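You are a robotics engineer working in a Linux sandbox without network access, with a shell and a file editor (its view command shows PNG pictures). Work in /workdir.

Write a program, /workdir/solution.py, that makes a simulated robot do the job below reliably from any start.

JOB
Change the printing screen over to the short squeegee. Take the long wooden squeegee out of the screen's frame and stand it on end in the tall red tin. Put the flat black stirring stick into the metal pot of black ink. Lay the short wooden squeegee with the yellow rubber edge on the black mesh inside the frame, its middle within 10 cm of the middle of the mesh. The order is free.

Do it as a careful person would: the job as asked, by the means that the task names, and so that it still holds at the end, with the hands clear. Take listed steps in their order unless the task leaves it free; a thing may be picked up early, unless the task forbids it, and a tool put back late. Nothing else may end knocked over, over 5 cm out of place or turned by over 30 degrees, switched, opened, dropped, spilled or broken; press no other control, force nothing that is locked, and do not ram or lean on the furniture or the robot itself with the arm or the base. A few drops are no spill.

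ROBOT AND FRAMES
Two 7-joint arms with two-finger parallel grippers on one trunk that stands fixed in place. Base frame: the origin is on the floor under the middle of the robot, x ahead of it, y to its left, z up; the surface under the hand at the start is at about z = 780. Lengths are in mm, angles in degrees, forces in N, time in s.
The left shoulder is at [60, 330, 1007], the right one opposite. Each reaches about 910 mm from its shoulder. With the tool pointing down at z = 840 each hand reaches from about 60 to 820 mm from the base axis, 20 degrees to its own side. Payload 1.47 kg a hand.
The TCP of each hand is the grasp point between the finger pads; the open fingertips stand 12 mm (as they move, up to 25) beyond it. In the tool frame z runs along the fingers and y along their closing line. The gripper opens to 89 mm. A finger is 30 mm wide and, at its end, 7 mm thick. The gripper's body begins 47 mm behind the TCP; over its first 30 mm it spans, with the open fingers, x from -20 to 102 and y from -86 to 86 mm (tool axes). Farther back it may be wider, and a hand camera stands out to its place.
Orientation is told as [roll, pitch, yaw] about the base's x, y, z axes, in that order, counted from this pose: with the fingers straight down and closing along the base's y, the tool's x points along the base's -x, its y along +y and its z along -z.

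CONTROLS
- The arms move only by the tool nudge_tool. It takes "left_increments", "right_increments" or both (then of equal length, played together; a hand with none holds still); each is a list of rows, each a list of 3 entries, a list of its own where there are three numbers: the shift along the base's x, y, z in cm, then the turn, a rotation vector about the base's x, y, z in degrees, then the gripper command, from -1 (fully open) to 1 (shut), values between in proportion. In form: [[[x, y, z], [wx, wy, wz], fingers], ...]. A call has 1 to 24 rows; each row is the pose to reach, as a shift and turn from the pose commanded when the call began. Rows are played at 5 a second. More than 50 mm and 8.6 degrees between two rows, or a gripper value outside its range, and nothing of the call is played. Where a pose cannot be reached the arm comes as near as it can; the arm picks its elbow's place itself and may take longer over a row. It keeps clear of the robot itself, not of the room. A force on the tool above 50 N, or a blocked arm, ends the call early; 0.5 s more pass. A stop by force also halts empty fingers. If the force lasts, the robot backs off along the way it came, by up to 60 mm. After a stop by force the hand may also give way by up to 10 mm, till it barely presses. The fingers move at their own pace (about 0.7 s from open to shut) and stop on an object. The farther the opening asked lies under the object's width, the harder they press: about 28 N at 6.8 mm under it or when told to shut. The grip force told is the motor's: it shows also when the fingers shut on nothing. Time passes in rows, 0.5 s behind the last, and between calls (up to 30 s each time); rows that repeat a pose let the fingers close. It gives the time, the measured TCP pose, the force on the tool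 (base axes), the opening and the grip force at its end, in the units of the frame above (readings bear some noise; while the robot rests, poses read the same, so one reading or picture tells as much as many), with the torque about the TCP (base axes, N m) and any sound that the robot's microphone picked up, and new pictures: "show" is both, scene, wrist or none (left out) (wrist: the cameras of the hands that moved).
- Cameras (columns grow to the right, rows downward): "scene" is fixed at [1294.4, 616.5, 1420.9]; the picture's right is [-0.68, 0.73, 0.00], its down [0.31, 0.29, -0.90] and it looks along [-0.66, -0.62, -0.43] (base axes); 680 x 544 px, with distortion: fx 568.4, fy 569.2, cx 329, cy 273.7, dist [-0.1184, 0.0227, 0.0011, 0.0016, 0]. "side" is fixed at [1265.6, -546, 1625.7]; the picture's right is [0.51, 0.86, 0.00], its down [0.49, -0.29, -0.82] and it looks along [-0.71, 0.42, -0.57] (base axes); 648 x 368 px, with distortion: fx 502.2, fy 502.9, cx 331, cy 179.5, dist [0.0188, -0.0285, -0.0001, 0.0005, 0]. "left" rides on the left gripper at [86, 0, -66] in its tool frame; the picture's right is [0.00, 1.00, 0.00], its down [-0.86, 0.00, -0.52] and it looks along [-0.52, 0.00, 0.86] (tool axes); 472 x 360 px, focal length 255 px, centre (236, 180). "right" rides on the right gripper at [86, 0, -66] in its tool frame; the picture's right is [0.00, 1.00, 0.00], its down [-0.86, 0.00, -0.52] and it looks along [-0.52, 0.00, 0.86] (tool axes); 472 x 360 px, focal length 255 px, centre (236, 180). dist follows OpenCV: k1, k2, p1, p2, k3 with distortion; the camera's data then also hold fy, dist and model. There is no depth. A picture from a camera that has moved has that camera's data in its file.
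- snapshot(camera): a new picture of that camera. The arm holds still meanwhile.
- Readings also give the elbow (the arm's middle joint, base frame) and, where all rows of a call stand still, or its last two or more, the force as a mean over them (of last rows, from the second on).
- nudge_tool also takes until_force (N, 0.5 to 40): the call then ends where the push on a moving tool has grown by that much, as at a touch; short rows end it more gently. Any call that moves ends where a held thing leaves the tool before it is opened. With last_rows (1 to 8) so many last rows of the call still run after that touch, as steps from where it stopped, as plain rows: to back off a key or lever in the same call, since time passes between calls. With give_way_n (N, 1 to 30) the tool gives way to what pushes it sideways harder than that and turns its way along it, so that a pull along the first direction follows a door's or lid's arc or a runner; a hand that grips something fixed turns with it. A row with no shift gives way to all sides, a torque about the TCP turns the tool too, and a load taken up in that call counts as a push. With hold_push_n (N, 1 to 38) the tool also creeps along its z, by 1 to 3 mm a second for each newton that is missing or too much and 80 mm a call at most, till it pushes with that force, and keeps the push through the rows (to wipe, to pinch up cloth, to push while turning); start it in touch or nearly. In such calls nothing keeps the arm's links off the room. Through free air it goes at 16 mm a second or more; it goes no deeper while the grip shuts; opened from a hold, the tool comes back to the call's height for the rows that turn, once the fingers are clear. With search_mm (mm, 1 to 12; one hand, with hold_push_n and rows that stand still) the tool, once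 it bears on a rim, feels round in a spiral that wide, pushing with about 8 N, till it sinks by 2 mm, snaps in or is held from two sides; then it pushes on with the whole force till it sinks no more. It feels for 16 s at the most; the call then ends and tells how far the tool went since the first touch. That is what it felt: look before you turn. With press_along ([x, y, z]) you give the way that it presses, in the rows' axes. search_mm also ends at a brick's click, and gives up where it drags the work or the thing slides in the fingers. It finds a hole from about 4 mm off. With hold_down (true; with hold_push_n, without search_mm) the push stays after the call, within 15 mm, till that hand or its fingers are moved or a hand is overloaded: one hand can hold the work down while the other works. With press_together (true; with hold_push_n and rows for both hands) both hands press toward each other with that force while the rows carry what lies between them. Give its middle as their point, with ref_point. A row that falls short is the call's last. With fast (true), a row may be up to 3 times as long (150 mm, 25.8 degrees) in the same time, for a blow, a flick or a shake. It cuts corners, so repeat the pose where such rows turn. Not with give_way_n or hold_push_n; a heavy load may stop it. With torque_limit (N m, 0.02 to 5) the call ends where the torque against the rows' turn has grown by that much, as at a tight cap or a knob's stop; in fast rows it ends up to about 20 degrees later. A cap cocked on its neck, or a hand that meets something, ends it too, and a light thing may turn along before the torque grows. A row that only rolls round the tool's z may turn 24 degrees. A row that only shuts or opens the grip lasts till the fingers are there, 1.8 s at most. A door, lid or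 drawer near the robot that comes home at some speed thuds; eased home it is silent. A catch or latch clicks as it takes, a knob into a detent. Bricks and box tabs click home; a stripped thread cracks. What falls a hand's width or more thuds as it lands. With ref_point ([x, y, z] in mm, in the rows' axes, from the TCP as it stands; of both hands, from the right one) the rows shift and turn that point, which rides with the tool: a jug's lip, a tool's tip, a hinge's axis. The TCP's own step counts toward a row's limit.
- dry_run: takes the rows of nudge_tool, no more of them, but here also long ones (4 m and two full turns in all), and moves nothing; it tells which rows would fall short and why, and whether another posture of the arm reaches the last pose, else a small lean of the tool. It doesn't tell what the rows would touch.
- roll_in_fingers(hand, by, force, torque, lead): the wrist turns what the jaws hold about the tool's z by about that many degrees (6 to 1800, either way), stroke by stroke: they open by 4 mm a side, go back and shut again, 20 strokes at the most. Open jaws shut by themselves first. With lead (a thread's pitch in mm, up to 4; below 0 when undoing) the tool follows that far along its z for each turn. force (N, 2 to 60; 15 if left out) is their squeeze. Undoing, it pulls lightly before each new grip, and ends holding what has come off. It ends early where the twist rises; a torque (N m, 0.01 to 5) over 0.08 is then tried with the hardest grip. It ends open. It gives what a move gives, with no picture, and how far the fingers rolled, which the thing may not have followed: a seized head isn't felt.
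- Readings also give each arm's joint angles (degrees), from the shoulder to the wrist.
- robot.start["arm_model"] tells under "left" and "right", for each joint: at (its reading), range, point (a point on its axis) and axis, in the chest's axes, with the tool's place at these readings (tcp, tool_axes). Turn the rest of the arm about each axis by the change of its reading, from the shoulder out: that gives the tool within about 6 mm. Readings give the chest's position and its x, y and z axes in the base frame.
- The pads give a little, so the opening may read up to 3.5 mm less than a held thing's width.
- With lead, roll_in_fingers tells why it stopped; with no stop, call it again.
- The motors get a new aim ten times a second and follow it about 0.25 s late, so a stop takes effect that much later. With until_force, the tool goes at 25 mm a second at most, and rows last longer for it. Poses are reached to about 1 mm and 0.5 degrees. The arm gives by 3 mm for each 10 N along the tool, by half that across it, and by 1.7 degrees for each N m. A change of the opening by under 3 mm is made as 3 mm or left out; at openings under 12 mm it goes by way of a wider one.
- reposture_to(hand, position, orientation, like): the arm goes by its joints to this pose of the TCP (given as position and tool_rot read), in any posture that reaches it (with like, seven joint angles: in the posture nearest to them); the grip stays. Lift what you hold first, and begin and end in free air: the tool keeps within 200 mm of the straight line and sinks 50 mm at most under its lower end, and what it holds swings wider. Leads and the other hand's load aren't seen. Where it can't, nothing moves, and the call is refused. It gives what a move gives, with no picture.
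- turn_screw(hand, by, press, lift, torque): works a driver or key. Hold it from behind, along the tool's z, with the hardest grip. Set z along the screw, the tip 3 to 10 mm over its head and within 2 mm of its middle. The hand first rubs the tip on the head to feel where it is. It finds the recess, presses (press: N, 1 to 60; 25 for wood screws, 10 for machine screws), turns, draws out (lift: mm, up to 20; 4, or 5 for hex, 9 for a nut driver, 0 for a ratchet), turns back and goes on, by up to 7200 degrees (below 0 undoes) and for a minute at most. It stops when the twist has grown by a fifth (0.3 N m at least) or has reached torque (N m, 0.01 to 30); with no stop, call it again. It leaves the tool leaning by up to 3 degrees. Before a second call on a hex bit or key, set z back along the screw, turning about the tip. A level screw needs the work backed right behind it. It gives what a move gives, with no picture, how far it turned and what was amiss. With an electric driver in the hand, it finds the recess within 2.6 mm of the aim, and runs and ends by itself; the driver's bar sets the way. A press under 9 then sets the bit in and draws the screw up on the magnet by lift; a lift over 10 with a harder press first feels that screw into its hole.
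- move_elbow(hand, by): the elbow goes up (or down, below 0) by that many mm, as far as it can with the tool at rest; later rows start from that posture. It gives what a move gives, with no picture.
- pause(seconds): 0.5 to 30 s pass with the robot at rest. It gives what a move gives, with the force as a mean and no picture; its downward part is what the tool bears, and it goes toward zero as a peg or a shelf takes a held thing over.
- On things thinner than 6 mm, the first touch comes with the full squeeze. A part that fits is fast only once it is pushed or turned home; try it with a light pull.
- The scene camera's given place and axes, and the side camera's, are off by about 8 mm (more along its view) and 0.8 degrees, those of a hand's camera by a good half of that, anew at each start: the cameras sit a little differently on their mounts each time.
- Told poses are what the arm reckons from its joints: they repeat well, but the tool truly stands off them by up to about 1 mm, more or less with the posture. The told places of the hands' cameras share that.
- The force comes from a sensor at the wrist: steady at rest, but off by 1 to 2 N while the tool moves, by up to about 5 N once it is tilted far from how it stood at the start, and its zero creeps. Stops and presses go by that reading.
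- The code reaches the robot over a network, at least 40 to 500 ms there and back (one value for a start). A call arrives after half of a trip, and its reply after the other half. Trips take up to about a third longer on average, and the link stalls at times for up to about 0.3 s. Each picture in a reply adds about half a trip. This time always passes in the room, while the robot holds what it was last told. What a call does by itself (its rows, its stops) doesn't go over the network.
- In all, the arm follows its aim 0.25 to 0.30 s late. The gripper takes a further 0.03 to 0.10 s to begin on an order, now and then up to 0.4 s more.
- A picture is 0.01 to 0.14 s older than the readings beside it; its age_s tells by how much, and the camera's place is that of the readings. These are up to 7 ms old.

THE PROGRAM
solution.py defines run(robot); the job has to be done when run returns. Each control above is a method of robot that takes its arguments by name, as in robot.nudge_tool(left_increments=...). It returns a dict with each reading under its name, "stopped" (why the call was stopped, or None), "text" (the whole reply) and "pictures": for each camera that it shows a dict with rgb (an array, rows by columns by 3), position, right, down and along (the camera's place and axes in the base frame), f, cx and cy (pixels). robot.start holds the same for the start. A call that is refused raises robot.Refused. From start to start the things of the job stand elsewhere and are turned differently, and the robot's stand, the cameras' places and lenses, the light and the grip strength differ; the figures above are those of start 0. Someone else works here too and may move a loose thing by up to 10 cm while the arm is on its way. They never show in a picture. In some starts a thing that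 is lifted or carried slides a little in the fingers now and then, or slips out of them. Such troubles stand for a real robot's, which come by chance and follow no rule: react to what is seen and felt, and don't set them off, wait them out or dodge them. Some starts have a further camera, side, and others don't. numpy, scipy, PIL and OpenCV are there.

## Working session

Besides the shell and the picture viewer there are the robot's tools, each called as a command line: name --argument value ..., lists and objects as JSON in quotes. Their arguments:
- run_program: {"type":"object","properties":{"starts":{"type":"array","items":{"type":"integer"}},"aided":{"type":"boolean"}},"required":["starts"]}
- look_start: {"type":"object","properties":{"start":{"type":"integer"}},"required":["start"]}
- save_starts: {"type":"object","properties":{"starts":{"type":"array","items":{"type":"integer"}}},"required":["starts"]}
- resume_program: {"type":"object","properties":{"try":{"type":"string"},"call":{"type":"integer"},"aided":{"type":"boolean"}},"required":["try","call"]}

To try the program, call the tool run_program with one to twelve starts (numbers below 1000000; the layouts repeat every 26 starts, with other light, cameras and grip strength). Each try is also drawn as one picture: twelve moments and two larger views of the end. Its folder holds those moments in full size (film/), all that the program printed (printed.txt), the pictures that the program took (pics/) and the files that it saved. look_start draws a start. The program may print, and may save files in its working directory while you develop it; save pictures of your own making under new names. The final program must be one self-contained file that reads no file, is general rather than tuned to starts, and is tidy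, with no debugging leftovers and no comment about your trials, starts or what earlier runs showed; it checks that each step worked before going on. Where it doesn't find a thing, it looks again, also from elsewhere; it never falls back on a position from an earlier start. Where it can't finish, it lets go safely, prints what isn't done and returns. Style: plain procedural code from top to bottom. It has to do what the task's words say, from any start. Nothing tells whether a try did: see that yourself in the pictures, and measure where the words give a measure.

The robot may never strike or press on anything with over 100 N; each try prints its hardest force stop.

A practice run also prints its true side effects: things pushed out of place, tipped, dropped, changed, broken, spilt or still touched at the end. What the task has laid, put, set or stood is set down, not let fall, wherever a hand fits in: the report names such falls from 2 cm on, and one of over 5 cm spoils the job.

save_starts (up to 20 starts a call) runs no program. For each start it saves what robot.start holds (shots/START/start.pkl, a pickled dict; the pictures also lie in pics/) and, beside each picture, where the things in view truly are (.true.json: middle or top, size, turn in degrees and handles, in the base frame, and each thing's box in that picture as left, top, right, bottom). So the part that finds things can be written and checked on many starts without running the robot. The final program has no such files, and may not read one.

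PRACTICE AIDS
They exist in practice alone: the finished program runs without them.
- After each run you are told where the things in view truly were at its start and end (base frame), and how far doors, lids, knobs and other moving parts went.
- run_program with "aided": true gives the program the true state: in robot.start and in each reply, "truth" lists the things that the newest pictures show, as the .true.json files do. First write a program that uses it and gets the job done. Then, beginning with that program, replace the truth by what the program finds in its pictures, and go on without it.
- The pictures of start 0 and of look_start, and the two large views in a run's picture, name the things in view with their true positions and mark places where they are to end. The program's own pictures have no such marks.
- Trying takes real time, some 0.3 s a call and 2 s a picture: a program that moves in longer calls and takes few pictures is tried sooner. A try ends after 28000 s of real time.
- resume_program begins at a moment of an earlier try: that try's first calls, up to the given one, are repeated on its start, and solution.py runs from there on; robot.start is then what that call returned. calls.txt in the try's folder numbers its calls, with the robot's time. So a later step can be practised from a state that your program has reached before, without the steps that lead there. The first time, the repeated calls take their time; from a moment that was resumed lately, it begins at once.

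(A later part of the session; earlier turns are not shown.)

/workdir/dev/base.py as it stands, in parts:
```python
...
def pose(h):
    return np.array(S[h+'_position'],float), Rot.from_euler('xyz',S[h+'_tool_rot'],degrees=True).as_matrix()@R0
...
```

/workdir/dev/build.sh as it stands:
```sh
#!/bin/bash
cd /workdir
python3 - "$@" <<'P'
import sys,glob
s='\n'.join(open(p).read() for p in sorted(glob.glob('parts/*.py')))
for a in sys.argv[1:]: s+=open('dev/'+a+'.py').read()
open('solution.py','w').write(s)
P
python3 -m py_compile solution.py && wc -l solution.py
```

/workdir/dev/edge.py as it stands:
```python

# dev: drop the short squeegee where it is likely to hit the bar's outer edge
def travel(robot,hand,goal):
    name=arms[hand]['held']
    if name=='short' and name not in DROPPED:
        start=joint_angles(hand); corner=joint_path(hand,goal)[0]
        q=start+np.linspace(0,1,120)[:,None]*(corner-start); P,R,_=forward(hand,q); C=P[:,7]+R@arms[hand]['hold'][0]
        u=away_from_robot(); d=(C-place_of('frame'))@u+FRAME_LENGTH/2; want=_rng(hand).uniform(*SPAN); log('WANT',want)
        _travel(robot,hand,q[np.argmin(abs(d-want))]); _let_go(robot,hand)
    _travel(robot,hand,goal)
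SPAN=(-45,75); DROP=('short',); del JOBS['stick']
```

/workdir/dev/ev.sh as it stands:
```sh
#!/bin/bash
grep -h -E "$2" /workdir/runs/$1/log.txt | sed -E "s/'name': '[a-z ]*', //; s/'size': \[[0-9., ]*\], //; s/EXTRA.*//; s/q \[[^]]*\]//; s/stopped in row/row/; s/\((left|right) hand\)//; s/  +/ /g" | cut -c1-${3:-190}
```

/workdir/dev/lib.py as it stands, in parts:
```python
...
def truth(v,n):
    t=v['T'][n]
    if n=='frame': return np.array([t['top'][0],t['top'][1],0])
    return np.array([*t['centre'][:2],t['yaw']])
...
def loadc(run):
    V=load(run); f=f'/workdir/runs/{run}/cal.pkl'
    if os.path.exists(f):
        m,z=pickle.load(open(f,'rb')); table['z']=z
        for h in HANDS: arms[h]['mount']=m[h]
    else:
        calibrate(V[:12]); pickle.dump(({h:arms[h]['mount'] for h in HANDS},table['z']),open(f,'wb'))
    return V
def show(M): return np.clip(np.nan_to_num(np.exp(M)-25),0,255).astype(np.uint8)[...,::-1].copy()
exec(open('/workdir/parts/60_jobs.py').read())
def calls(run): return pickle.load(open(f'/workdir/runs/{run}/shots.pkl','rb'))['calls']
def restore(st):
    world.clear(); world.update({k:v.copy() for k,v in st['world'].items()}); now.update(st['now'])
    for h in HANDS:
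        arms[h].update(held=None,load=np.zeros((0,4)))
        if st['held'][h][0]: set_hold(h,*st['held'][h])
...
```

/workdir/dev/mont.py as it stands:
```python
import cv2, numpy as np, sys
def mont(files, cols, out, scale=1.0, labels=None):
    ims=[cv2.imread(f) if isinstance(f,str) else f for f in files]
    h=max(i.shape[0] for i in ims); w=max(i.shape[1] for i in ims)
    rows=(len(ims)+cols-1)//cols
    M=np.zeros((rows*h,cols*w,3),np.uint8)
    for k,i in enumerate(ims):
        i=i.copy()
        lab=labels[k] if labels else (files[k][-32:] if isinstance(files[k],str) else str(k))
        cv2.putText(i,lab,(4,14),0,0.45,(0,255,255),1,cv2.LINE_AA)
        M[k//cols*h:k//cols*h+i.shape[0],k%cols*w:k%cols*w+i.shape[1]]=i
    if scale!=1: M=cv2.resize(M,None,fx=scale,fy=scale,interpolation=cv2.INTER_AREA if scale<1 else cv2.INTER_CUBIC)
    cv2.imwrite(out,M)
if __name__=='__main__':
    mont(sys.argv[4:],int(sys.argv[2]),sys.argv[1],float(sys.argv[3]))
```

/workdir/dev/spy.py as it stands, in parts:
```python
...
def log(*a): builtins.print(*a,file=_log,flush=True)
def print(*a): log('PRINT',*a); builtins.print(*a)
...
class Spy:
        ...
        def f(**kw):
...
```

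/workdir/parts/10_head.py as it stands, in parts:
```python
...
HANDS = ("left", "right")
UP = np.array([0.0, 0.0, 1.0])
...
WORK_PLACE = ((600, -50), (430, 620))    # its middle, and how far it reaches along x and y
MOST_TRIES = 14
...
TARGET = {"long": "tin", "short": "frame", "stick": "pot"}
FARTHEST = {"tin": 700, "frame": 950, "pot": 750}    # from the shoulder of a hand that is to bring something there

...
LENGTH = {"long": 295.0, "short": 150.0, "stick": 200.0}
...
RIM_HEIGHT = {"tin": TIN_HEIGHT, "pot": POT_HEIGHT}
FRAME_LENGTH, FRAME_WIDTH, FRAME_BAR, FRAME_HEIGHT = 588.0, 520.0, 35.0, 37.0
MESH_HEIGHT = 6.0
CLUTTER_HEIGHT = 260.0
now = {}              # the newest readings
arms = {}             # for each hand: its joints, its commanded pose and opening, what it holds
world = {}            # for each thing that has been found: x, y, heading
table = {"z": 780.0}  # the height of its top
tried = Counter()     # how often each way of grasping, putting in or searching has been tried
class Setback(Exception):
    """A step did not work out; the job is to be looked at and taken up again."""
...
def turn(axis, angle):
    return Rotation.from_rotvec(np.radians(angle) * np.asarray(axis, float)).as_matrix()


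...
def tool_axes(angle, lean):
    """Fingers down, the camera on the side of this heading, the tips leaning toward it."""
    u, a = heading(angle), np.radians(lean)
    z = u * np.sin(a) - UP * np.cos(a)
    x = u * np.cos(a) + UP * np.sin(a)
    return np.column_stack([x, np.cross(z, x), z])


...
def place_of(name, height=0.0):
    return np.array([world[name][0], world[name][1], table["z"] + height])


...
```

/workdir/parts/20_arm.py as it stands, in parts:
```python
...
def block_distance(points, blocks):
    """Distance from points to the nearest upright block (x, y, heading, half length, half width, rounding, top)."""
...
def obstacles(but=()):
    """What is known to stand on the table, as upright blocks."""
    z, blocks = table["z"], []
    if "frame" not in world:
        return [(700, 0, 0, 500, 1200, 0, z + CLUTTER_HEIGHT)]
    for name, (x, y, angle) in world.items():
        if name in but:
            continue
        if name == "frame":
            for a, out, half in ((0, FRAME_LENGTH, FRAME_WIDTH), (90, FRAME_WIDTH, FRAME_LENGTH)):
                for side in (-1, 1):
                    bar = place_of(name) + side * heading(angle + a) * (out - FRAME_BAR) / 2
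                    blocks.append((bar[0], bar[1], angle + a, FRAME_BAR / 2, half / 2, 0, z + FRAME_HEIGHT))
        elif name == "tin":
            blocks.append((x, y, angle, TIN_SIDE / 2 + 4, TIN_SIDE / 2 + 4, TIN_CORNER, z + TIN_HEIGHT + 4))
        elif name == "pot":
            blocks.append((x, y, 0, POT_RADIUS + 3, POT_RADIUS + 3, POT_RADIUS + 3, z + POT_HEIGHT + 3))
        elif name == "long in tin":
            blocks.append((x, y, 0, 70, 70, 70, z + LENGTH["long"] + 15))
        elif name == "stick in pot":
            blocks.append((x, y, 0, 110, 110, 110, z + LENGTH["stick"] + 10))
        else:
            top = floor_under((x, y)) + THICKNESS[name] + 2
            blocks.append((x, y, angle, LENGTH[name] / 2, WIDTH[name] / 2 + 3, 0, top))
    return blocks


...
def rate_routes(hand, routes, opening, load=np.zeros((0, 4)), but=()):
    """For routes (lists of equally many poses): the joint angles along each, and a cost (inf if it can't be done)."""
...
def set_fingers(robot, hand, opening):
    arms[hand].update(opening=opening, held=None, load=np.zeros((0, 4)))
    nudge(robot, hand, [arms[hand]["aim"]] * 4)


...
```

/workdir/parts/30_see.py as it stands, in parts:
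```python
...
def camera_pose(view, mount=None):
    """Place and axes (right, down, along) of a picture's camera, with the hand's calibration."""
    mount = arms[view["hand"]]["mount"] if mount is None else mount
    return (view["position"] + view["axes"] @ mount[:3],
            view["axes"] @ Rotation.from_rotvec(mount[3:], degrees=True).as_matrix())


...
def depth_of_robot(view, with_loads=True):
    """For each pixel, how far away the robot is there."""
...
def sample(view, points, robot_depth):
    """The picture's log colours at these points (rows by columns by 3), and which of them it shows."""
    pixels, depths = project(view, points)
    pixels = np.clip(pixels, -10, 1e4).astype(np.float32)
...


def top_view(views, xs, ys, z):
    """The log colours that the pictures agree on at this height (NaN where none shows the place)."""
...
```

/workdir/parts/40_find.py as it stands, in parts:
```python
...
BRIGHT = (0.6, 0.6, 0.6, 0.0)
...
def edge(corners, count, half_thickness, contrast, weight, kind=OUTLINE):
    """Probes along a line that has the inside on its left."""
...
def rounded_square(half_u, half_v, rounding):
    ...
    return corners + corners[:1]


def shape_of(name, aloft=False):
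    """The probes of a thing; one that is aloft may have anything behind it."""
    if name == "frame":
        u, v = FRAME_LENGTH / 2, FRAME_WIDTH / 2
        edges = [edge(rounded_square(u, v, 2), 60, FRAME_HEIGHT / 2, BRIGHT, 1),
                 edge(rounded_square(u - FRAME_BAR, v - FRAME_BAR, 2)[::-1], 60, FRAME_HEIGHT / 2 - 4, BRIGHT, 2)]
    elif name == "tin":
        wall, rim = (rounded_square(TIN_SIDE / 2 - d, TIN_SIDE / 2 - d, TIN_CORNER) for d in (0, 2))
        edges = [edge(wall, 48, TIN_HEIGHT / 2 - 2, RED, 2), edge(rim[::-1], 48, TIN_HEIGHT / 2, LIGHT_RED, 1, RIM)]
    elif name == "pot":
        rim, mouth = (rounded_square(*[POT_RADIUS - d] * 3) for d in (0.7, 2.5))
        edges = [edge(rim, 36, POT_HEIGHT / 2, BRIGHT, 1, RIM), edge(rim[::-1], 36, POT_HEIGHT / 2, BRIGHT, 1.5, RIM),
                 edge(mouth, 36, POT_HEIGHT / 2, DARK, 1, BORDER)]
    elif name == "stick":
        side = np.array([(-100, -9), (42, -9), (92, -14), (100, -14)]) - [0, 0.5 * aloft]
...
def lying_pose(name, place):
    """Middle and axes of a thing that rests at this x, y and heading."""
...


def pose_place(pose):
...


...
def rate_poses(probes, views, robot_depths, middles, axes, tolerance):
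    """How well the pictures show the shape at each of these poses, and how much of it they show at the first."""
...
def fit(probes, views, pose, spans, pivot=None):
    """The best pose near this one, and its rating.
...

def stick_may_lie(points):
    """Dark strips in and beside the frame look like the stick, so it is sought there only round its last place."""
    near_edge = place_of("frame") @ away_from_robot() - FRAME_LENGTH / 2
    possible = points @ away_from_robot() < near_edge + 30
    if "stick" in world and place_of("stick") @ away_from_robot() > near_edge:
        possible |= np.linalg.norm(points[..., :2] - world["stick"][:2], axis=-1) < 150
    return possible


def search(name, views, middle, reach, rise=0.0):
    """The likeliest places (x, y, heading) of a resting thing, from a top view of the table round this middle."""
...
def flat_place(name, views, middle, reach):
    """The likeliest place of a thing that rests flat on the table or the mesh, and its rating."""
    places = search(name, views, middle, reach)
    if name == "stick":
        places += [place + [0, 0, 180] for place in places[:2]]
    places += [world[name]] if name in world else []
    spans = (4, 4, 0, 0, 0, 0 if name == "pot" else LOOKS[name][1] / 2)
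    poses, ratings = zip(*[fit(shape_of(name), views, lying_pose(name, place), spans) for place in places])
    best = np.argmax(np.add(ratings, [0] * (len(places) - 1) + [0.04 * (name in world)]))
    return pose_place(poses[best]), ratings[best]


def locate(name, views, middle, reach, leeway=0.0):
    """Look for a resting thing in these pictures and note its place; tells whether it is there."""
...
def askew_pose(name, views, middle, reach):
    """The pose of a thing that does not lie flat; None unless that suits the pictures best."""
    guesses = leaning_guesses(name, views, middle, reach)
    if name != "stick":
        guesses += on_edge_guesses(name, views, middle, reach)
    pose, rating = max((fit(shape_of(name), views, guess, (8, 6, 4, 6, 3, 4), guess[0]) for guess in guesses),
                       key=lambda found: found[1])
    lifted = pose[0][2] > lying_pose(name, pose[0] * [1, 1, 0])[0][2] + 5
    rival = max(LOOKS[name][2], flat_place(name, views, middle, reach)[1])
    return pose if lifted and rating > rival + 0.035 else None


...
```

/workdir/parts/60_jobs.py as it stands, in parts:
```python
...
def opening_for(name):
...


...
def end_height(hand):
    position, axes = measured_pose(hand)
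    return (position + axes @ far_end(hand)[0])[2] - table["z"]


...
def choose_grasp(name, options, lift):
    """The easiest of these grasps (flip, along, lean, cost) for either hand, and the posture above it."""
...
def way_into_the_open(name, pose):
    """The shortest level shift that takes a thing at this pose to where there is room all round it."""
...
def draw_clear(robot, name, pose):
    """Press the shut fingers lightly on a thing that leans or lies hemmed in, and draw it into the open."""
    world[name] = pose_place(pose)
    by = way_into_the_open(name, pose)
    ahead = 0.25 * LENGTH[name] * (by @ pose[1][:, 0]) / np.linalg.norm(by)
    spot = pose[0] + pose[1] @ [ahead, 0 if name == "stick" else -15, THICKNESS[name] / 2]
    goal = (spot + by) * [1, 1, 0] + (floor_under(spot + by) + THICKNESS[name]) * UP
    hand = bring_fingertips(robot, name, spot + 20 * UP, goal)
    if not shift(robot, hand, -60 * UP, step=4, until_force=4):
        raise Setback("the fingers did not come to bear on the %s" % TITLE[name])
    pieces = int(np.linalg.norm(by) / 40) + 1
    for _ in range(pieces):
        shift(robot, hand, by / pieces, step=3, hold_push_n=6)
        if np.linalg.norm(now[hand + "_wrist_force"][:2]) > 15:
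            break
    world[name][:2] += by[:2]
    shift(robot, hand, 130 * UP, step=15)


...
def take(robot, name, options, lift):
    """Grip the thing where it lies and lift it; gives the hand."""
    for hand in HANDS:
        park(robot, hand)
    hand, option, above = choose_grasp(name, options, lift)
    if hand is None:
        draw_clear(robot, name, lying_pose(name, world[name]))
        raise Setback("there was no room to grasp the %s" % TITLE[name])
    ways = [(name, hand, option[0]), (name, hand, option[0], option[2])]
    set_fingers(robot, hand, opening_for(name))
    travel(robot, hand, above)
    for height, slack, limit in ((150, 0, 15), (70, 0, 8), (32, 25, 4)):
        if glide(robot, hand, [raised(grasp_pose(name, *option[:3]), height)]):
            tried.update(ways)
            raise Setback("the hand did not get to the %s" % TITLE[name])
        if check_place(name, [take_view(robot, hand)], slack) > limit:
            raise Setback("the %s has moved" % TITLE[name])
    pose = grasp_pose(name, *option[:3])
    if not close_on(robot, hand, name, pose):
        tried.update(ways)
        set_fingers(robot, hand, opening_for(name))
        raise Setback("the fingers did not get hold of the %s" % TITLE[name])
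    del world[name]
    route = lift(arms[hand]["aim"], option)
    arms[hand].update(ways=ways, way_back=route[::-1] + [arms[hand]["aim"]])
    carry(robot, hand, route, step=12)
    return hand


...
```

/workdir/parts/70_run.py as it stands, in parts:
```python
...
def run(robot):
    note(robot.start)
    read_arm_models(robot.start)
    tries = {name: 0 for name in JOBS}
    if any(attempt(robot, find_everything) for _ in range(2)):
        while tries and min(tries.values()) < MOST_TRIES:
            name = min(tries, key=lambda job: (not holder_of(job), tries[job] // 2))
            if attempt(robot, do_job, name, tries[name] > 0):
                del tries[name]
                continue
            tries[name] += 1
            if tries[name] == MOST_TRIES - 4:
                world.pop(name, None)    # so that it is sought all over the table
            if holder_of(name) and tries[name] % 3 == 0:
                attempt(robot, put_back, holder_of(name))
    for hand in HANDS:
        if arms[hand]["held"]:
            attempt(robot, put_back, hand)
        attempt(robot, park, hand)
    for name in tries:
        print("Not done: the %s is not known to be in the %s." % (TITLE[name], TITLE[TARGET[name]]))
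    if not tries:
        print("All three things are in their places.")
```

```bash
cd /workdir && cat > dev/t_frame.py <<'P'
exec(open('/workdir/dev/lib.py').read())
V=loadc('019_start46')[:12]
locate('frame',V,*WORK_PLACE); print(world, table)
xs=np.arange(470,1150,1.0); ys=np.arange(-330,330,1.0)
ims=[]
for z in (37,):
    M=show(top_view(V,xs,ys,table['z']+z))
    M=np.clip(M*1.4,0,255).astype(np.uint8)
    for d in (0,FRAME_BAR):
        P=np.array(rounded_square(FRAME_LENGTH/2-d,FRAME_WIDTH/2-d,2))@turn(UP,world['frame'][2])[:2,:2].T+world['frame'][:2]
        cv2.polylines(M,[np.round(np.column_stack([P[:,1]-ys[0],P[:,0]-xs[0]])).astype(np.int32)],True,(0,0,255),1)
    ims.append(M[::-1,::-1])
cv2.imwrite('/workdir/dev/o.png',cv2.resize(np.hstack(ims),None,fx=1.3,fy=1.3))
P
python3 dev/t_frame.py
```

```text
{'frame': array([808.5,  -7. ,  -1.7])} {'z': 780.2463845010382}
```

View /workdir/dev/o.png

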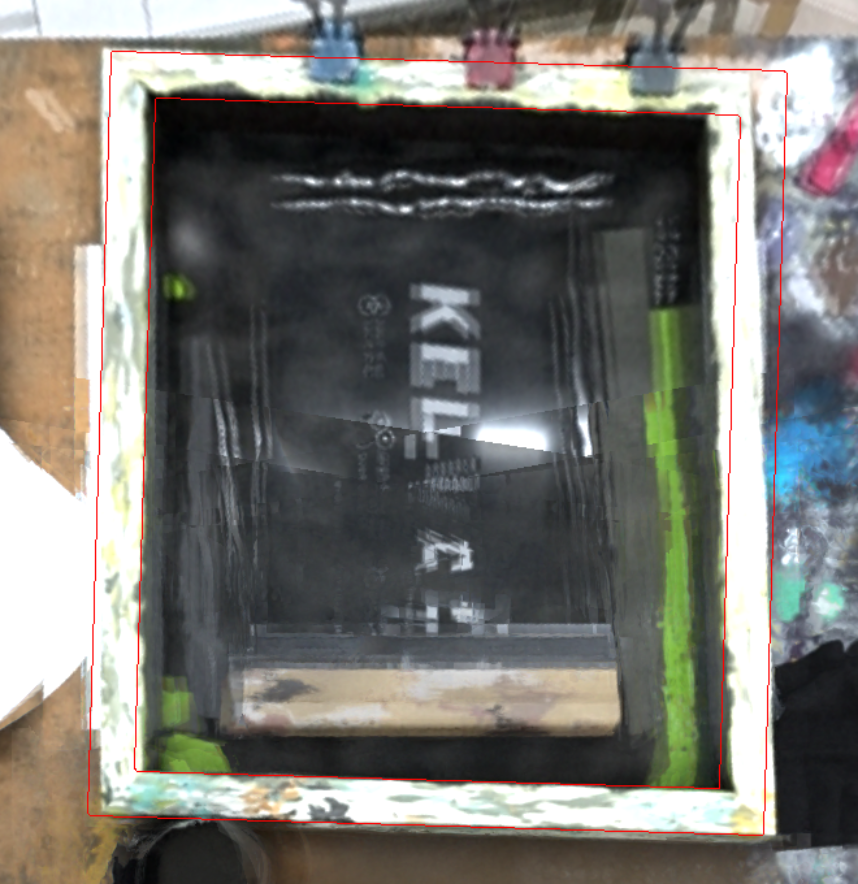

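```bash
cd /workdir && cat > dev/t_frame2.py <<'P'
exec(open('/workdir/dev/lib.py').read())
data=[]
for run in ['019_start46','018_start39','018_start45','012_start3','013_start23']:
    V=loadc(run)[:12]
    c=truth(V[-1],'frame')
    for v in V:
        v['position'],v['axes']=camera_pose(v)
    for h in HANDS: arms[h]['mount']=np.zeros(6)
    data.append((V,[depth_of_robot(v) for v in V],np.array([c[0],c[1],table['z']+FRAME_HEIGHT/2])))
def score(x,tol):
    o,i=x.reshape(2,4,2); o=np.vstack([o,o[:1]]); i=np.vstack([i,i[:1]])
    P=np.vstack([edge(o,120,FRAME_HEIGHT/2,BRIGHT,1),edge(i[::-1],120,FRAME_HEIGHT/2-4,BRIGHT,2)]); P[:,6]/=P[:,6].sum()
    return np.mean([rate_poses(P,V,D,c[None],np.eye(3)[None],tol)[0][0] for V,D,c in data])
x=np.array([(-304,-266),(284,-247),(302,252),(-284,254),(-269,-232),(253,-212),(264,217),(-253,219)],float).ravel()
for tol,st in ((3,2),(2,1),(2,1)):
    for k in range(16):
        s=[score(x+d*st*np.eye(16)[k],tol) for d in range(-2,3)]
        x[k]+=(np.argmax(s)-2)*st
    print(max(s),x.reshape(2,4,2).tolist())
P
time python3 dev/t_frame2.py; dev/ev.sh 019_start46 "PRINT|GRASP|STOP" 200 | sed -n 8,22p
```

```text
0.5883766530906074 [[[-304.0, -264.0], [286.0, -247.0], [302.0, 252.0], [-284.0, 254.0]], [[-271.0, -234.0], [249.0, -210.0], [262.0, 221.0], [-253.0, 223.0]]]
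0.5687977639607732 [[[-303.0, -265.0], [286.0, -246.0], [302.0, 252.0], [-285.0, 254.0]], [[-270.0, -234.0], [247.0, -210.0], [262.0, 222.0], [-253.0, 222.0]]]
0.5703685788581199 [[[-303.0, -265.0], [288.0, -246.0], [302.0, 252.0], [-285.0, 254.0]], [[-270.0, -234.0], [245.0, -210.0], [261.0, 223.0], [-253.0, 222.0]]]
94 183.9 nudge r [ 373.8 -151.3 919.8] [ 0.1 30.1 -90.2] Fz 0.4 w 0.0 STOP row 1 : the held thing left the tool 
PRINT The short squeegee is no longer in the hand.
GRASP short left [ 0. 0. 30. 0.]
118 235.5 nudge l [ 425.9 -138.6 798.5] [-0.1 29.8 88.3] Fz 0.4 w 88.8 STOP row 11 : touch 
121 240.8 nudge l [ 424. -139.9 864.5] [ 0. 30.3 88.7] Fz 0.0 w 0.0 STOP row 6 : the held thing left the tool |short [ 430. -146. 790.] y-91.0 t84 [774.0, 806.0] inhand [-32.4 -6.1 67.3] SHIFT 
PRINT Setback: the short squeegee has slipped out of the hand.
PRINT The short squeegee is no longer in the hand.
GRASP short left [ 0. 0. 30. 0.]
148 299.7 nudge l [ 429.3 -139.7 798.5] [-0.1 29.9 89. ] Fz 0.3 w 88.8 STOP row 11 : touch 
PRINT Setback: dropped on purpose.
PRINT The short squeegee is no longer in the hand.
GRASP short right [ 1. 0. 30. 0.]
180 369.7 nudge r [ 600.6 -149.5 822.3] [ -0.3 29.8 -87.8] Fz 1.1 w 88.8 STOP row 7 : touch 
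PRINT Setback: the fingers did not get hold of the short squeegee.
GRASP short left [ 0. 20. 30. 6.7]
real	0m5.393s
user	0m4.480s
sys	0m0.523s
```

```bash
cd /workdir && grep -h "LEANING" runs/01[3789]_start*/log.txt | awk '{print}' | sed -E 's/ +/ /g' | cut -c9-150 | grep -v "None None" | head -40; echo; grep -h "LEANING" runs/01[3789]_start*/log.txt | grep "None None" | sed -E 's/ +/ /g' | awk '{print $2, $(NF-7),$(NF-6),$(NF-5)}' | head -0; grep -h "LEANING long" runs/01[3789]_start*/log.txt | grep "None None" | sed -E 's/.*best/best/' | cut -c1-20 | tr '\n' ';'
```

```text
short [52, 53] [431.5 -72.6 806.5] [ 0.5 25.1] best 0.61 flat 0.39 true [432.0, -72.0, 809.0] 116
short [26, 27] [612.5 -69.2 821.1] [ 0.1 -6.9] best 0.53 flat 0.46 true [614.0, -71.0, 821.0] 79
long [30, 31] [ 656.8 -173.7 819.4] [-7.4 15.9] best 0.63 flat 0.56 true [638.0, 47.0, 796.0] 84
short [54, 55] [612.6 -69.6 820.7] [-1.8 -8.3] best 0.51 flat 0.40 true [614.0, -71.0, 821.0] 79
long [111, 112] [643.7 139.6 817.8] [-10.4 -2.5] best 0.60 flat 0.57 true [645.0, 143.0, 813.0] 84
long [117, 118] [ 657.2 -172.6 820.4] [-6.8 15. ] best 0.62 flat 0.58 true [646.0, 137.0, 812.0] 84
long [161, 162] [645. 134.2 819.1] [-10.5 -2.8] best 0.62 flat 0.57 true [646.0, 137.0, 812.0] 84

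best 0.69 flat 0.69 ;best 0.70 flat 0.70 ;best 0.75 flat 0.75 ;best 0.49 flat 0.47 ;best 0.43 flat 0.40 ;best 0.55 flat 0.46 ;best 0.52 flat 0.49 ;best 0.73 flat 0.73 ;best 0.62 flat 0.61 ;best 0.49 flat 0.47 ;best 0.42 flat 0.39 ;best 0.74 flat 0.74 ;
```

```bash
cd /workdir && python3 - <<'P'
import re
def sub(f,a,b):
    s=open(f).read(); assert s.count(a)==1,(f,a,s.count(a)); open(f,'w').write(s.replace(a,b))
sub('parts/10_head.py','FARTHEST = {"tin": 700,','FARTHEST = {"tin": 600,')
sub('parts/10_head.py','''FRAME_LENGTH, FRAME_WIDTH, FRAME_BAR, FRAME_HEIGHT = 588.0, 520.0, 35.0, 37.0
''','''FRAME_LENGTH, FRAME_WIDTH, FRAME_BAR, FRAME_HEIGHT = 588.0, 520.0, 33.0, 37.0
FRAME_CORNERS = np.array([(-303.0, -265), (286, -246), (302, 252), (-285, 254)])    # it is not quite square
''')
sub('parts/20_arm.py','''blocks.append((bar[0], bar[1], angle + a, FRAME_BAR / 2, half / 2, 0, z + FRAME_HEIGHT))''','''blocks.append((bar[0], bar[1], angle + a, FRAME_BAR / 2 + 11, half / 2, 0, z + FRAME_HEIGHT))''')
sub('parts/40_find.py','''        u, v = FRAME_LENGTH / 2, FRAME_WIDTH / 2
        edges = [edge(rounded_square(u, v, 2), 60, FRAME_HEIGHT / 2, BRIGHT, 1),
                 edge(rounded_square(u - FRAME_BAR, v - FRAME_BAR, 2)[::-1], 60, FRAME_HEIGHT / 2 - 4, BRIGHT, 2)]
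''','''        outer = FRAME_CORNERS[[0, 1, 2, 3, 0]]
        edges = [edge(outer, 60, FRAME_HEIGHT / 2, BRIGHT, 1),
                 edge((outer - FRAME_BAR * np.sign(outer))[::-1], 60, FRAME_HEIGHT / 2 - 4, BRIGHT, 2)]
''')
sub('parts/70_run.py','tries[job] // 2))','2 * tries[job] // MOST_TRIES))')
sub('parts/60_jobs.py','''    world[name] = pose_place(pose)
    by = way_into_the_open(name, pose)
''','''    by = way_into_the_open(name, pose)
    world[name] = pose_place(pose)
''')
sub('parts/60_jobs.py','''    if hand is None:
        draw_clear(''','''    if hand is None or tried[name, "misses"] >= 2:
        tried[name, "misses"] = 0
        draw_clear(''')
sub('parts/60_jobs.py','''        tried.update(ways)
        set_fingers(robot, hand, opening_for(name))
        raise Setback("the fingers did not get hold''','''        tried.update(ways + [(name, "misses")])
        set_fingers(robot, hand, opening_for(name))
        raise Setback("the fingers did not get hold''')
P
cat > dev/t_frame3.py <<'P'
exec(open('/workdir/dev/lib.py').read())
import re
for run in sorted(os.path.basename(p) for p in glob.glob('/workdir/runs/01[238]_start*')):
    V=loadc(run); S=V[:12]; world.clear()
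    pl,r=flat_place('frame',S,*WORK_PLACE); world['frame']=pl
    for n in ('long','short','stick','tin','pot'): world[n]=truth(V[11],n)
    C=[c for c in calls(run) if c[0]=='locate' and c[1]=='long']; now.update(C[1][4]['now'])
    for h in HANDS: arms[h].update(held=None,load=np.zeros((0,4)))
    options = [(flip, 33 - LENGTH["long"] / 2 + 15 * np.cos(np.radians(lean)), lean, abs(lean - 42) / 3) for flip in (0, 1) for lean in (30, 36, 42)]
    now.update(V[11]['now'])
    for h in HANDS:
        side = np.sign(arms[h]["points"][0][1]); p,c=rate_routes(h,[[(np.array([220.0, side * 620, table["z"] + 480]), tool_axes(side * 60, 10))]],89); now[h+'_joint angles']=p[0,0]
    h,o,_=choose_grasp('long',options,swinging_lift)
    old=re.search('GRASP long (.*)',open(f'/workdir/runs/{run}/log.txt').read()).group(1)
    d=[int(np.linalg.norm((place_of('tin')-arms[x]['points'][0])[:2])) for x in HANDS]
    print(run[4:],pl-truth(V[11],'frame'),'%.2f'%r,h,o and (o[0],o[2]),'|',old[:5],old.split('[')[1].split()[0:3:2],min(d),world['long'][:2]-pl[:2])
P
python3 dev/t_frame3.py
```

```text
start1 [-0.8  1.5  0.3] 0.52 right (1, 36) | right ['1.', '42.'] 198 [-175.2   -1.5]
start10 [0.2 0.2 0.3] 0.58 right (1, 36) | right ['1.', '42.'] 426 [-176.2   -0.2]
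start12 [0.2 2.6 0.4] 0.53 right (1, 36) | right ['1.', '36.'] 361 [-176.2   -2.6]
start2 [-1.7  1.7  0.4] 0.55 right (1, 36) | right ['1.', '42.'] 283 [-174.3   -1.7]
start3 [-0.   2.2  0.4] 0.53 right (1, 36) | right ['1.', '42.'] 302 [-176.    -2.2]
start5 [0.2 2.4 0.4] 0.55 right (1, 36) | right ['1.', '42.'] 376 [-176.2   -2.4]
start6 [-0.1  0.8  0.3] 0.55 right (1, 36) | right ['1.', '42.'] 315 [-175.9   -0.8]
start7 [0.9 0.7 0.5] 0.49 right (1, 36) | right ['1.', '42.'] 220 [-176.9   -0.7]
start8 [-0.3  0.7  0.4] 0.53 right (1, 36) | right ['1.', '36.'] 298 [-175.7   -0.7]
start9 [ 0.7 -0.4  0.2] 0.57 right (1, 36) | right ['1.', '42.'] 311 [-176.7    0.4]
start11 [-0.7  0.5  0.3] 0.56 right (1, 36) | right ['1.', '42.'] 281 [-175.3   -0.5]
start13 [0.1 1.  0.4] 0.55 right (1, 36) | right ['1.', '36.'] 338 [-176.1   -1. ]
start14 [-1.   3.6  0.4] 0.54 right (1, 36) | right ['1.', '42.'] 358 [-175.    -3.6]
start15 [0.3 1.3 0.4] 0.56 right (1, 36) | right ['1.', '36.'] 337 [-176.3   -1.3]
start16 [-1.1  1.6  0.4] 0.56 right (1, 36) | right ['1.', '36.'] 257 [-174.9   -1.6]
start17 [-0.6  1.2  0.3] 0.53 right (1, 36) | right ['1.', '36.'] 367 [-175.4   -1.2]
start18 [1.2 2.5 0.5] 0.55 right (1, 36) | right ['1.', '36.'] 253 [-177.2   -2.5]
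start19 [ 0.8 -0.5  0.2] 0.57 right (1, 36) | right ['1.', '42.'] 350 [-176.8    0.5]
start20 [-0.3  0.7  0.2] 0.56 right (1, 36) | right ['1.', '42.'] 400 [-175.7   -0.7]
start21 [-0.1  1.7  0.4] 0.58 right (1, 36) | right ['1.', '36.'] 329 [-175.9   -1.7]
start22 [-0.4  1.4  0.1] 0.56 right (1, 36) | right ['1.', '42.'] 404 [-175.6   -1.4]
start23 [-1.   1.7  0.3] 0.56 right (1, 36) | right ['1.', '36.'] 352 [-175.    -1.7]
start34 [-0.8  0.6  0.3] 0.56 right (1, 36) | right ['1.', '36.'] 298 [-175.2   -0.6]
start35 [-0.   2.6  0.5] 0.56 right (1, 36) | right ['1.', '36.'] 311 [-176.    -2.6]
start36 [0.9 0.3 0.3] 0.57 right (1, 36) | right ['1.', '36.'] 426 [-176.9   -0.3]
start37 [0.6 1.3 0.3] 0.57 right (1, 36) | right ['1.', '36.'] 281 [-176.6   -1.3]
start38 [0.5 1.  0.3] 0.56 right (1, 36) | right ['1.', '36.'] 361 [-176.5   -1. ]
start39 [0.1 1.7 0.3] 0.57 right (1, 36) | right ['1.', '36.'] 338 [-176.1   -1.7]
start40 [-0.2  1.2  0.4] 0.57 right (1, 36) | right ['1.', '36.'] 358 [-175.8   -1.2]
start41 [0.  1.2 0.3] 0.57 right (1, 36) | right ['1.', '36.'] 337 [-176.    -1.2]
start42 [-0.7  2.7  0.4] 0.55 right (1, 36) | right ['1.', '36.'] 258 [-175.3   -2.7]
start43 [-1.1  2.1  0.4] 0.56 right (1, 36) | right ['1.', '36.'] 367 [-174.9   -2.1]
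start44 [-0.4  3.   0.5] 0.58 right (1, 36) | right ['1.', '36.'] 252 [-175.6   -3. ]
start45 [-0.6  0.1  0.2] 0.57 right (1, 36) | right ['1.', '36.'] 350 [-175.4   -0.1]
```

```bash
cd /workdir && cat > dev/t_wood.py <<'P'
exec(open('/workdir/dev/lib.py').read())
def stats(name,views,pose):
    u=np.linspace(-.45,.45,30)[:,None,None]*LENGTH[name]; v=np.linspace(-32,0,5)[None,:,None]
    P=pose[0]+u*pose[1][:,0]+v*pose[1][:,1]+9*pose[1][:,2]*np.sign(pose[1][2,2])
    C=[]
    for view in views:
        c,s=sample(view,P,depth_of_robot(view)); C.append(c[s]-np.median(view['log'].reshape(-1,3)[::7],0))
    C=np.vstack(C); r,g,b=C.T
    return 'r-g %s r-b %s g %s'%tuple(np.array2string(np.percentile(x,[25,50]),precision=2) for x in (r-g,r-b,g))
for run in ['019_start46']+[f'018_start{k}' for k in range(34,46)]:
    V=loadc(run)
    for c in calls(run):
        if c[0]=='askew' and c[1]=='long':
            restore(c[4]); views=[V[i] for i in c[2]]; p=askew_pose('long',views,*c[3]); f,r=flat_place('long',views,*c[3]); t=c[4]['T']['long']['centre']
            if p: print(run,'askew',np.linalg.norm(p[0]-t)<20,stats('long',views,p))
            print(run,'flat %.2f'%r,np.linalg.norm(f[:2]-t[:2])<20,stats('long',views,lying_pose('long',f)))
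    c=[c for c in calls(run) if c[0]=='locate' and c[1]=='long'][0]; restore(c[4]); views=V[:12]
    L=search('long',views,*WORK_PLACE); t=truth(V[11],'long')
    for pl in L[:3]:
        p,r=fit(shape_of('long'),views,lying_pose('long',pl),(4,4,0,0,0,2.5))
        if r>0.48: print(run,'survey %.2f'%r,np.linalg.norm(p[0][:2]-t[:2])<60,stats('long',views,p))
P
python3 dev/t_wood.py
```

```text
019_start46 survey 0.55 True r-g [0.01 0.03] r-b [-0.01  0.06] g [0.36 0.47]
019_start46 survey 0.73 True r-g [0.   0.03] r-b [-0.02  0.05] g [0.39 0.5 ]
018_start34 survey 0.54 True r-g [0.01 0.04] r-b [-0.01  0.06] g [0.35 0.46]
018_start34 survey 0.67 True r-g [0.01 0.03] r-b [-0.01  0.05] g [0.37 0.48]
018_start35 survey 0.70 True r-g [0.01 0.03] r-b [0.   0.07] g [0.37 0.46]
018_start35 survey 0.55 True r-g [0.01 0.04] r-b [0.01 0.08] g [0.35 0.45]
018_start36 survey 0.55 True r-g [0.   0.03] r-b [-0.    0.05] g [0.34 0.46]
018_start36 survey 0.70 True r-g [0.   0.02] r-b [-0.01  0.04] g [0.38 0.48]
018_start37 survey 0.71 True r-g [0.   0.03] r-b [-0.01  0.07] g [0.36 0.46]
018_start37 survey 0.55 True r-g [0.01 0.03] r-b [0.01 0.08] g [0.35 0.45]
018_start37 survey 0.53 True r-g [-0.01  0.03] r-b [-0.02  0.07] g [0.36 0.46]
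018_start38 flat 0.69 True r-g [0.01 0.03] r-b [0.01 0.07] g [0.48 0.55]
018_start38 survey 0.71 True r-g [0.01 0.04] r-b [-0.01  0.06] g [0.4  0.49]
018_start38 survey 0.54 True r-g [0.01 0.04] r-b [0.   0.07] g [0.37 0.47]
018_start38 survey 0.53 True r-g [-0.    0.04] r-b [-0.02  0.06] g [0.38 0.49]
018_start39 survey 0.71 True r-g [0.   0.03] r-b [-0.01  0.05] g [0.39 0.49]
018_start39 survey 0.55 True r-g [0.   0.03] r-b [0.   0.06] g [0.38 0.48]
018_start40 survey 0.59 True r-g [0.02 0.04] r-b [0.01 0.08] g [0.35 0.46]
018_start40 survey 0.75 True r-g [0.01 0.03] r-b [-0.    0.07] g [0.37 0.47]
018_start41 survey 0.71 True r-g [0.01 0.03] r-b [-0.02  0.05] g [0.4 0.5]
018_start41 survey 0.56 True r-g [0.01 0.03] r-b [-0.    0.06] g [0.37 0.48]
018_start42 survey 0.54 True r-g [0.01 0.03] r-b [-0.01  0.06] g [0.36 0.47]
018_start42 survey 0.68 True r-g [0.   0.03] r-b [-0.01  0.05] g [0.38 0.49]
018_start43 flat 0.70 True r-g [0.03 0.04] r-b [0.02 0.08] g [0.47 0.54]
018_start43 survey 0.53 True r-g [0.02 0.04] r-b [0.01 0.07] g [0.37 0.46]
018_start43 survey 0.67 True r-g [0.01 0.04] r-b [-0.01  0.06] g [0.39 0.48]
018_start44 survey 0.55 True r-g [0.01 0.04] r-b [-0.    0.06] g [0.34 0.44]
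018_start44 survey 0.69 True r-g [0.01 0.04] r-b [-0.01  0.05] g [0.36 0.45]
018_start45 survey 0.55 True r-g [0.02 0.04] r-b [0.01 0.07] g [0.39 0.48]
018_start45 survey 0.69 True r-g [0.02 0.03] r-b [-0.01  0.06] g [0.41 0.51]
```

```bash
cd /workdir && sed -i "s/^for run in .*/for run in ['019_start30','019_start42']:/" dev/t_wood.py && python3 dev/t_wood.py
```

```text
019_start30 survey 0.55 True r-g [0.01 0.04] r-b [0.01 0.08] g [0.36 0.47]
019_start30 survey 0.68 True r-g [0.01 0.03] r-b [-0.01  0.07] g [0.39 0.51]
019_start42 flat 0.75 True r-g [0.02 0.04] r-b [0.02 0.08] g [0.43 0.52]
019_start42 askew False r-g [-0.06 -0.04] r-b [-0.06 -0.03] g [0.9  0.97]
019_start42 flat 0.56 True r-g [-0.    0.03] r-b [-0.02  0.08] g [0.46 0.54]
019_start42 flat 0.46 False r-g [-0.04 -0.03] r-b [-0.06 -0.04] g [0.82 0.89]
019_start42 flat 0.39 False r-g [-0.06 -0.04] r-b [-0.08 -0.05] g [0.77 0.9 ]
019_start42 flat 0.46 False r-g [-0.05 -0.03] r-b [-0.06 -0.03] g [0.82 0.89]
019_start42 flat 0.49 True r-g [0.01 0.02] r-b [0.02 0.06] g [0.21 0.45]
019_start42 flat 0.73 True r-g [0.02 0.04] r-b [0.01 0.07] g [0.39 0.5 ]
019_start42 flat 0.61 True r-g [0.01 0.03] r-b [0.02 0.06] g [0.45 0.53]
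019_start42 askew True r-g [0.01 0.04] r-b [-0.02  0.04] g [0.37 0.47]
019_start42 flat 0.57 True r-g [0.01 0.03] r-b [-0.02  0.04] g [0.37 0.47]
019_start42 askew False r-g [-0.05 -0.04] r-b [-0.08 -0.04] g [0.89 0.96]
019_start42 flat 0.58 True r-g [0.02 0.04] r-b [0.01 0.06] g [0.41 0.5 ]
019_start42 flat 0.47 False r-g [-0.04 -0.03] r-b [-0.06 -0.03] g [0.82 0.9 ]
019_start42 flat 0.39 False r-g [-0.06 -0.04] r-b [-0.07 -0.04] g [0.78 0.91]
019_start42 askew True r-g [0.01 0.03] r-b [-0.01  0.04] g [0.39 0.48]
019_start42 flat 0.57 True r-g [0.01 0.03] r-b [-0.01  0.04] g [0.37 0.47]
019_start42 flat 0.74 True r-g [0.02 0.04] r-b [0.   0.06] g [0.42 0.52]
019_start42 survey 0.53 True r-g [0.   0.03] r-b [-0.01  0.06] g [0.36 0.48]
019_start42 survey 0.67 True r-g [0.   0.03] r-b [-0.02  0.05] g [0.39 0.5 ]
```

```bash
cd /workdir && cat > dev/ed.py <<'P'
def sub(f,a,b):
    f='/workdir/parts/'+f; s=open(f).read(); assert s.count(a)==1,(f,a,s.count(a)); open(f,'w').write(s.replace(a,b))
P
python3 - <<'P'
exec(open('/workdir/dev/ed.py').read())
sub('40_find.py','''def stick_may_lie(points):''','''def fit_loose(name, views, pose, spans, pivot=None):
    """Fit a thing that no hand holds.  The frame's white bars look much like the long handle, and count for nothing."""
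    pose, rating = fit(shape_of(name), views, pose, spans, pivot)
    if name == "long":
        handle = pose[0] + np.array([[u, -17, 0] for u in range(-120, 121, 30)]) @ pose[1].T
        if np.median(block_distance(handle, obstacles(but=set(world) - {"frame"}))) < 0:
            return pose, 0.0
    return pose, rating


def stick_may_lie(points):''')
sub('40_find.py','''[fit(shape_of(name), views, lying_pose(name, place), spans) for place in places]''','''[fit_loose(name, views, lying_pose(name, place), spans) for place in places]''')
sub('40_find.py','''max((fit(shape_of(name), views, guess, (8, 6, 4, 6, 3, 4), guess[0]) for guess in guesses),''','''max((fit_loose(name, views, guess, (8, 6, 4, 6, 3, 4), guess[0]) for guess in guesses),''')
P
python3 dev/t_wood.py | cut -c12-40; sed -i 's/^SPAN=(-45,75)/SPAN=(-40,10)/' dev/edge.py; dev/build.sh spy drop edge
```

```text
 survey 0.55 True r-g [0.01 0
 survey 0.68 True r-g [0.01 0
 flat 0.75 True r-g [0.02 0.0
 flat 0.56 True r-g [-0.    0
 flat 0.00 False r-g [-0.04 -
 flat 0.00 False r-g [-0.06 -
 flat 0.00 False r-g [-0.05 -
 flat 0.49 True r-g [0.01 0.0
 flat 0.73 True r-g [0.02 0.0
 flat 0.61 True r-g [0.01 0.0
 askew True r-g [0.01 0.04] r
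 flat 0.57 True r-g [0.01 0.0
 flat 0.58 True r-g [0.02 0.0
 flat 0.00 False r-g [-0.04 -
 flat 0.00 False r-g [-0.06 -
 askew True r-g [0.01 0.03] r
 flat 0.57 True r-g [0.01 0.0
 flat 0.74 True r-g [0.02 0.0
 survey 0.53 True r-g [0.   0
 survey 0.67 True r-g [0.   0
1530 solution.py
```

```bash
cd /workdir && grep -c "fit_loose" solution.py && tail -2 solution.py && ls runs | tail -3
```

```text
3
    _travel(robot,hand,goal)
SPAN=(-40,10); DROP=('short',); del JOBS['stick']
019_start30
019_start42
019_start46
```

run_program --starts '[42,46,30]' --aided true

```text
start 42: the program ran to its end; ended at 277 s after 172 calls; force stops 0; side effects: none; picture: runs/020_start42/film.png
truly, at the start (base frame, mm): long squeegee middle [634.0, 48.0, 796.0], turned -90.0 degrees; red tool tin middle [316.0, -298.0, 865.0], turned 79.0 degrees; black ink stirrer middle [340.0, 198.0, 783.0], turned -83.0 degrees; black ink pot middle [455.0, 157.0, 823.0], turned -45.0 degrees; short squeegee middle [374.0, -95.0, 790.0], turned -90.0 degrees; screen mesh top [810.0, 48.0, 786.0], turned -90.0 degrees
truly, at the end (base frame, mm): long squeegee middle [314.0, -298.0, 931.0], turned -12.0 degrees; red tool tin middle [316.0, -298.0, 865.0], turned 79.0 degrees; black ink stirrer middle [340.0, 198.0, 783.0], turned -83.0 degrees; black ink pot middle [455.0, 157.0, 823.0], turned -45.0 degrees; short squeegee middle [809.0, 50.0, 796.0], turned -30.0 degrees; screen mesh top [810.0, 48.0, 786.0], turned -90.0 degrees
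truly, parts that move: printing screen turns from 0 (shut) to 100 (open) degrees: -0 at the start, -0 to -0 on the way, -0 at the end; middle wing screw turns from 0 (shut) to 180 (open) degrees: 0 at the start, 0 to 0 on the way, 0 at the end; left wing screw turns from 0 (shut) to 180 (open) degrees: 0 at the start, 0 to 0 on the way, 0 at the end; right wing screw turns from 0 (shut) to 180 (open) degrees: 0 at the start, 0 to 0 on the way, 0 at the end
Setback: dropped on purpose.
The short squeegee is no longer in the hand.
Setback: the hand with the short squeegee was stopped.
The short squeegee is no longer in the hand.
All three things are in their places.

start 46: the program ran to its end; ended at 310 s after 154 calls; force stops 0; side effects: none; picture: runs/020_start46/film.png
truly, at the start (base frame, mm): long squeegee middle [634.0, -2.0, 796.0], turned -90.0 degrees; red tool tin middle [413.0, -519.0, 865.0], turned -66.0 degrees; black ink stirrer middle [353.0, 89.0, 783.0], turned 80.0 degrees; black ink pot middle [475.0, 173.0, 823.0], turned -117.0 degrees; short squeegee middle [374.0, -145.0, 790.0], turned -90.0 degrees; screen mesh top [810.0, -2.0, 786.0], turned -90.0 degrees
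truly, at the end (base frame, mm): long squeegee middle [411.0, -519.0, 931.0], turned -64.0 degrees; red tool tin middle [413.0, -519.0, 865.0], turned -66.0 degrees; black ink stirrer middle [353.0, 89.0, 783.0], turned 80.0 degrees; black ink pot middle [475.0, 173.0, 823.0], turned -117.0 degrees; short squeegee middle [810.0, 0.0, 796.0], turned -151.0 degrees; screen mesh top [810.0, -2.0, 786.0], turned -90.0 degrees
truly, parts that move: printing screen turns from 0 (shut) to 100 (open) degrees: -0 at the start, -0 to -0 on the way, -0 at the end; middle wing screw turns from 0 (shut) to 180 (open) degrees: 0 at the start, 0 to 0 on the way, 0 at the end; left wing screw turns from 0 (shut) to 180 (open) degrees: 0 at the start, 0 to 0 on the way, 0 at the end; right wing screw turns from 0 (shut) to 180 (open) degrees: 0 at the start, 0 to 0 on the way, 0 at the end
Setback: dropped on purpose.
The short squeegee is no longer in the hand.
Setback: the short squeegee did not lie flat.
All three things are in their places.

start 30: the program ran to its end; ended at 1292 s after 736 calls; force stops 0; side effects: short squeegee was dropped, not set down; short squeegee was let fall 9 cm into its place; picture: runs/020_start30/film.png
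truly, at the start (base frame, mm): long squeegee middle [634.0, 48.0, 796.0], turned -90.0 degrees; red tool tin middle [335.0, -418.0, 865.0], turned -140.0 degrees; black ink stirrer middle [380.0, 135.0, 783.0], turned -9.0 degrees; black ink pot middle [430.0, 289.0, 823.0], turned -105.0 degrees; short squeegee middle [374.0, -95.0, 790.0], turned -90.0 degrees; screen mesh top [810.0, 48.0, 786.0], turned -90.0 degrees
truly, at the end (base frame, mm): long squeegee middle [336.0, -417.0, 932.0], turned -96.0 degrees; red tool tin middle [335.0, -418.0, 865.0], turned -140.0 degrees; black ink stirrer middle [380.0, 135.0, 783.0], turned -9.0 degrees; black ink pot middle [430.0, 289.0, 823.0], turned -105.0 degrees; short squeegee middle [447.0, -106.0, 821.0], turned -91.0 degrees; screen mesh top [810.0, 48.0, 786.0], turned -90.0 degrees
truly, parts that move: printing screen turns from 0 (shut) to 100 (open) degrees: -0 at the start, -0 to -0 on the way, -0 at the end
Setback: dropped on purpose.
The short squeegee is no longer in the hand.
Setback: the short squeegee can't be found.
Setback: the short squeegee can't be found.
Setback: the short squeegee can't be found.
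Setback: the short squeegee can't be found.
Setback: the short squeegee can't be found.
Setback: the short squeegee can't be found.
Setback: the short squeegee can't be found.
Setback: the short squeegee can't be found.
Setback: the short squeegee can't be found.
Setback: the short squeegee can't be found.
Setback: the short squeegee can't be found.
Setback: the short squeegee can't be found.
Setback: the short squeegee can't be found.
Not done: the short squeegee is not known to be in the screen.
```

```bash
cd /workdir && dev/ev.sh 020_start30 "LEANING|LOCATE short|DROPPED" 170 | sed -n 5,18p; cat dev/t_edge.py | head -30
```

```text
DROPPED short {'centre': [447.0, -106.0, 821.0], 'yaw': -91.0, 'tilt': 180, 'foot_top_z': [780.0, 862.0]}
LEANING short [27, 28] None None best 0.44 flat 0.30 true [447.0, -106.0, 821.0] 180
LOCATE short [27, 28] False [ 477.2 -101.5 -76.3] err 0.37 0.28 0.33 0.27 0.16 0.3s
LEANING short [27, 28, 29, 30] None None best 0.43 flat 0.30 true [447.0, -106.0, 821.0] 180
LOCATE short [27, 28, 29] False [ 477.2 -101.5 -76.3] err 0.34 0.27 0.32 0.28 0.15 0.4s
LOCATE short [31, 32, 33] False [ 477.2 -101.5 -76.3] err 0.30 0.27 0.27 0.28 0.07 1.5s
LEANING short [43, 44] None None best 0.44 flat 0.31 true [447.0, -106.0, 821.0] 180
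LOCATE short [43, 44] False [ 477.2 -101.5 -76.3] err 0.37 0.29 0.33 0.27 0.17 0.3s
LEANING short [43, 44, 45, 46] None None best 0.43 flat 0.31 true [447.0, -106.0, 821.0] 180
LOCATE short [43, 44, 45] False [ 477.2 -101.5 -76.3] err 0.35 0.33 0.27 0.28 0.15 0.4s
LOCATE short [47, 48, 49] False [ 477.2 -101.5 -76.3] err 0.30 0.28 0.30 0.27 0.09 1.4s
LEANING short [59, 60] None None best 0.44 flat 0.31 true [447.0, -106.0, 821.0] 180
LOCATE short [59, 60] False [ 477.2 -101.5 -76.3] err 0.37 0.29 0.33 0.27 0.18 0.3s
LEANING short [59, 60, 61, 62] None None best 0.43 flat 0.31 true [447.0, -106.0, 821.0] 180
exec(open('/workdir/dev/lib.py').read())
for r in sorted(os.path.basename(p) for g in sys.argv[2].split(',') for p in glob.glob('/workdir/runs/'+g)):
    V=loadc(r); seen=0; msg=''
    for kind,who,idx,arg,st in calls(r):
        if kind!='askew' or who!=sys.argv[1] or not idx: continue
        restore(st); vs=[V[i] for i in idx]; t=st['T'][who]; seen+=1
        if seen>3: break
        t0=time.time(); G=on_edge_guesses(who,vs,np.array(arg[0]),(240,240)); dt=time.time()-t0
        p,rt=max((fit(shape_of(who),vs,g,(8,6,4,6,3,4),g[0]) for g in G),key=lambda f:f[1])
        msg+=' |%d t%d %.2f e%.0f roll%.0f'%(idx[0],t['tilt'],rt,np.linalg.norm(p[0]-t['centre']),np.degrees(np.arcsin(p[1][2,1])))
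    if msg: print(r[1:],msg,'%.1fs'%dt)
```

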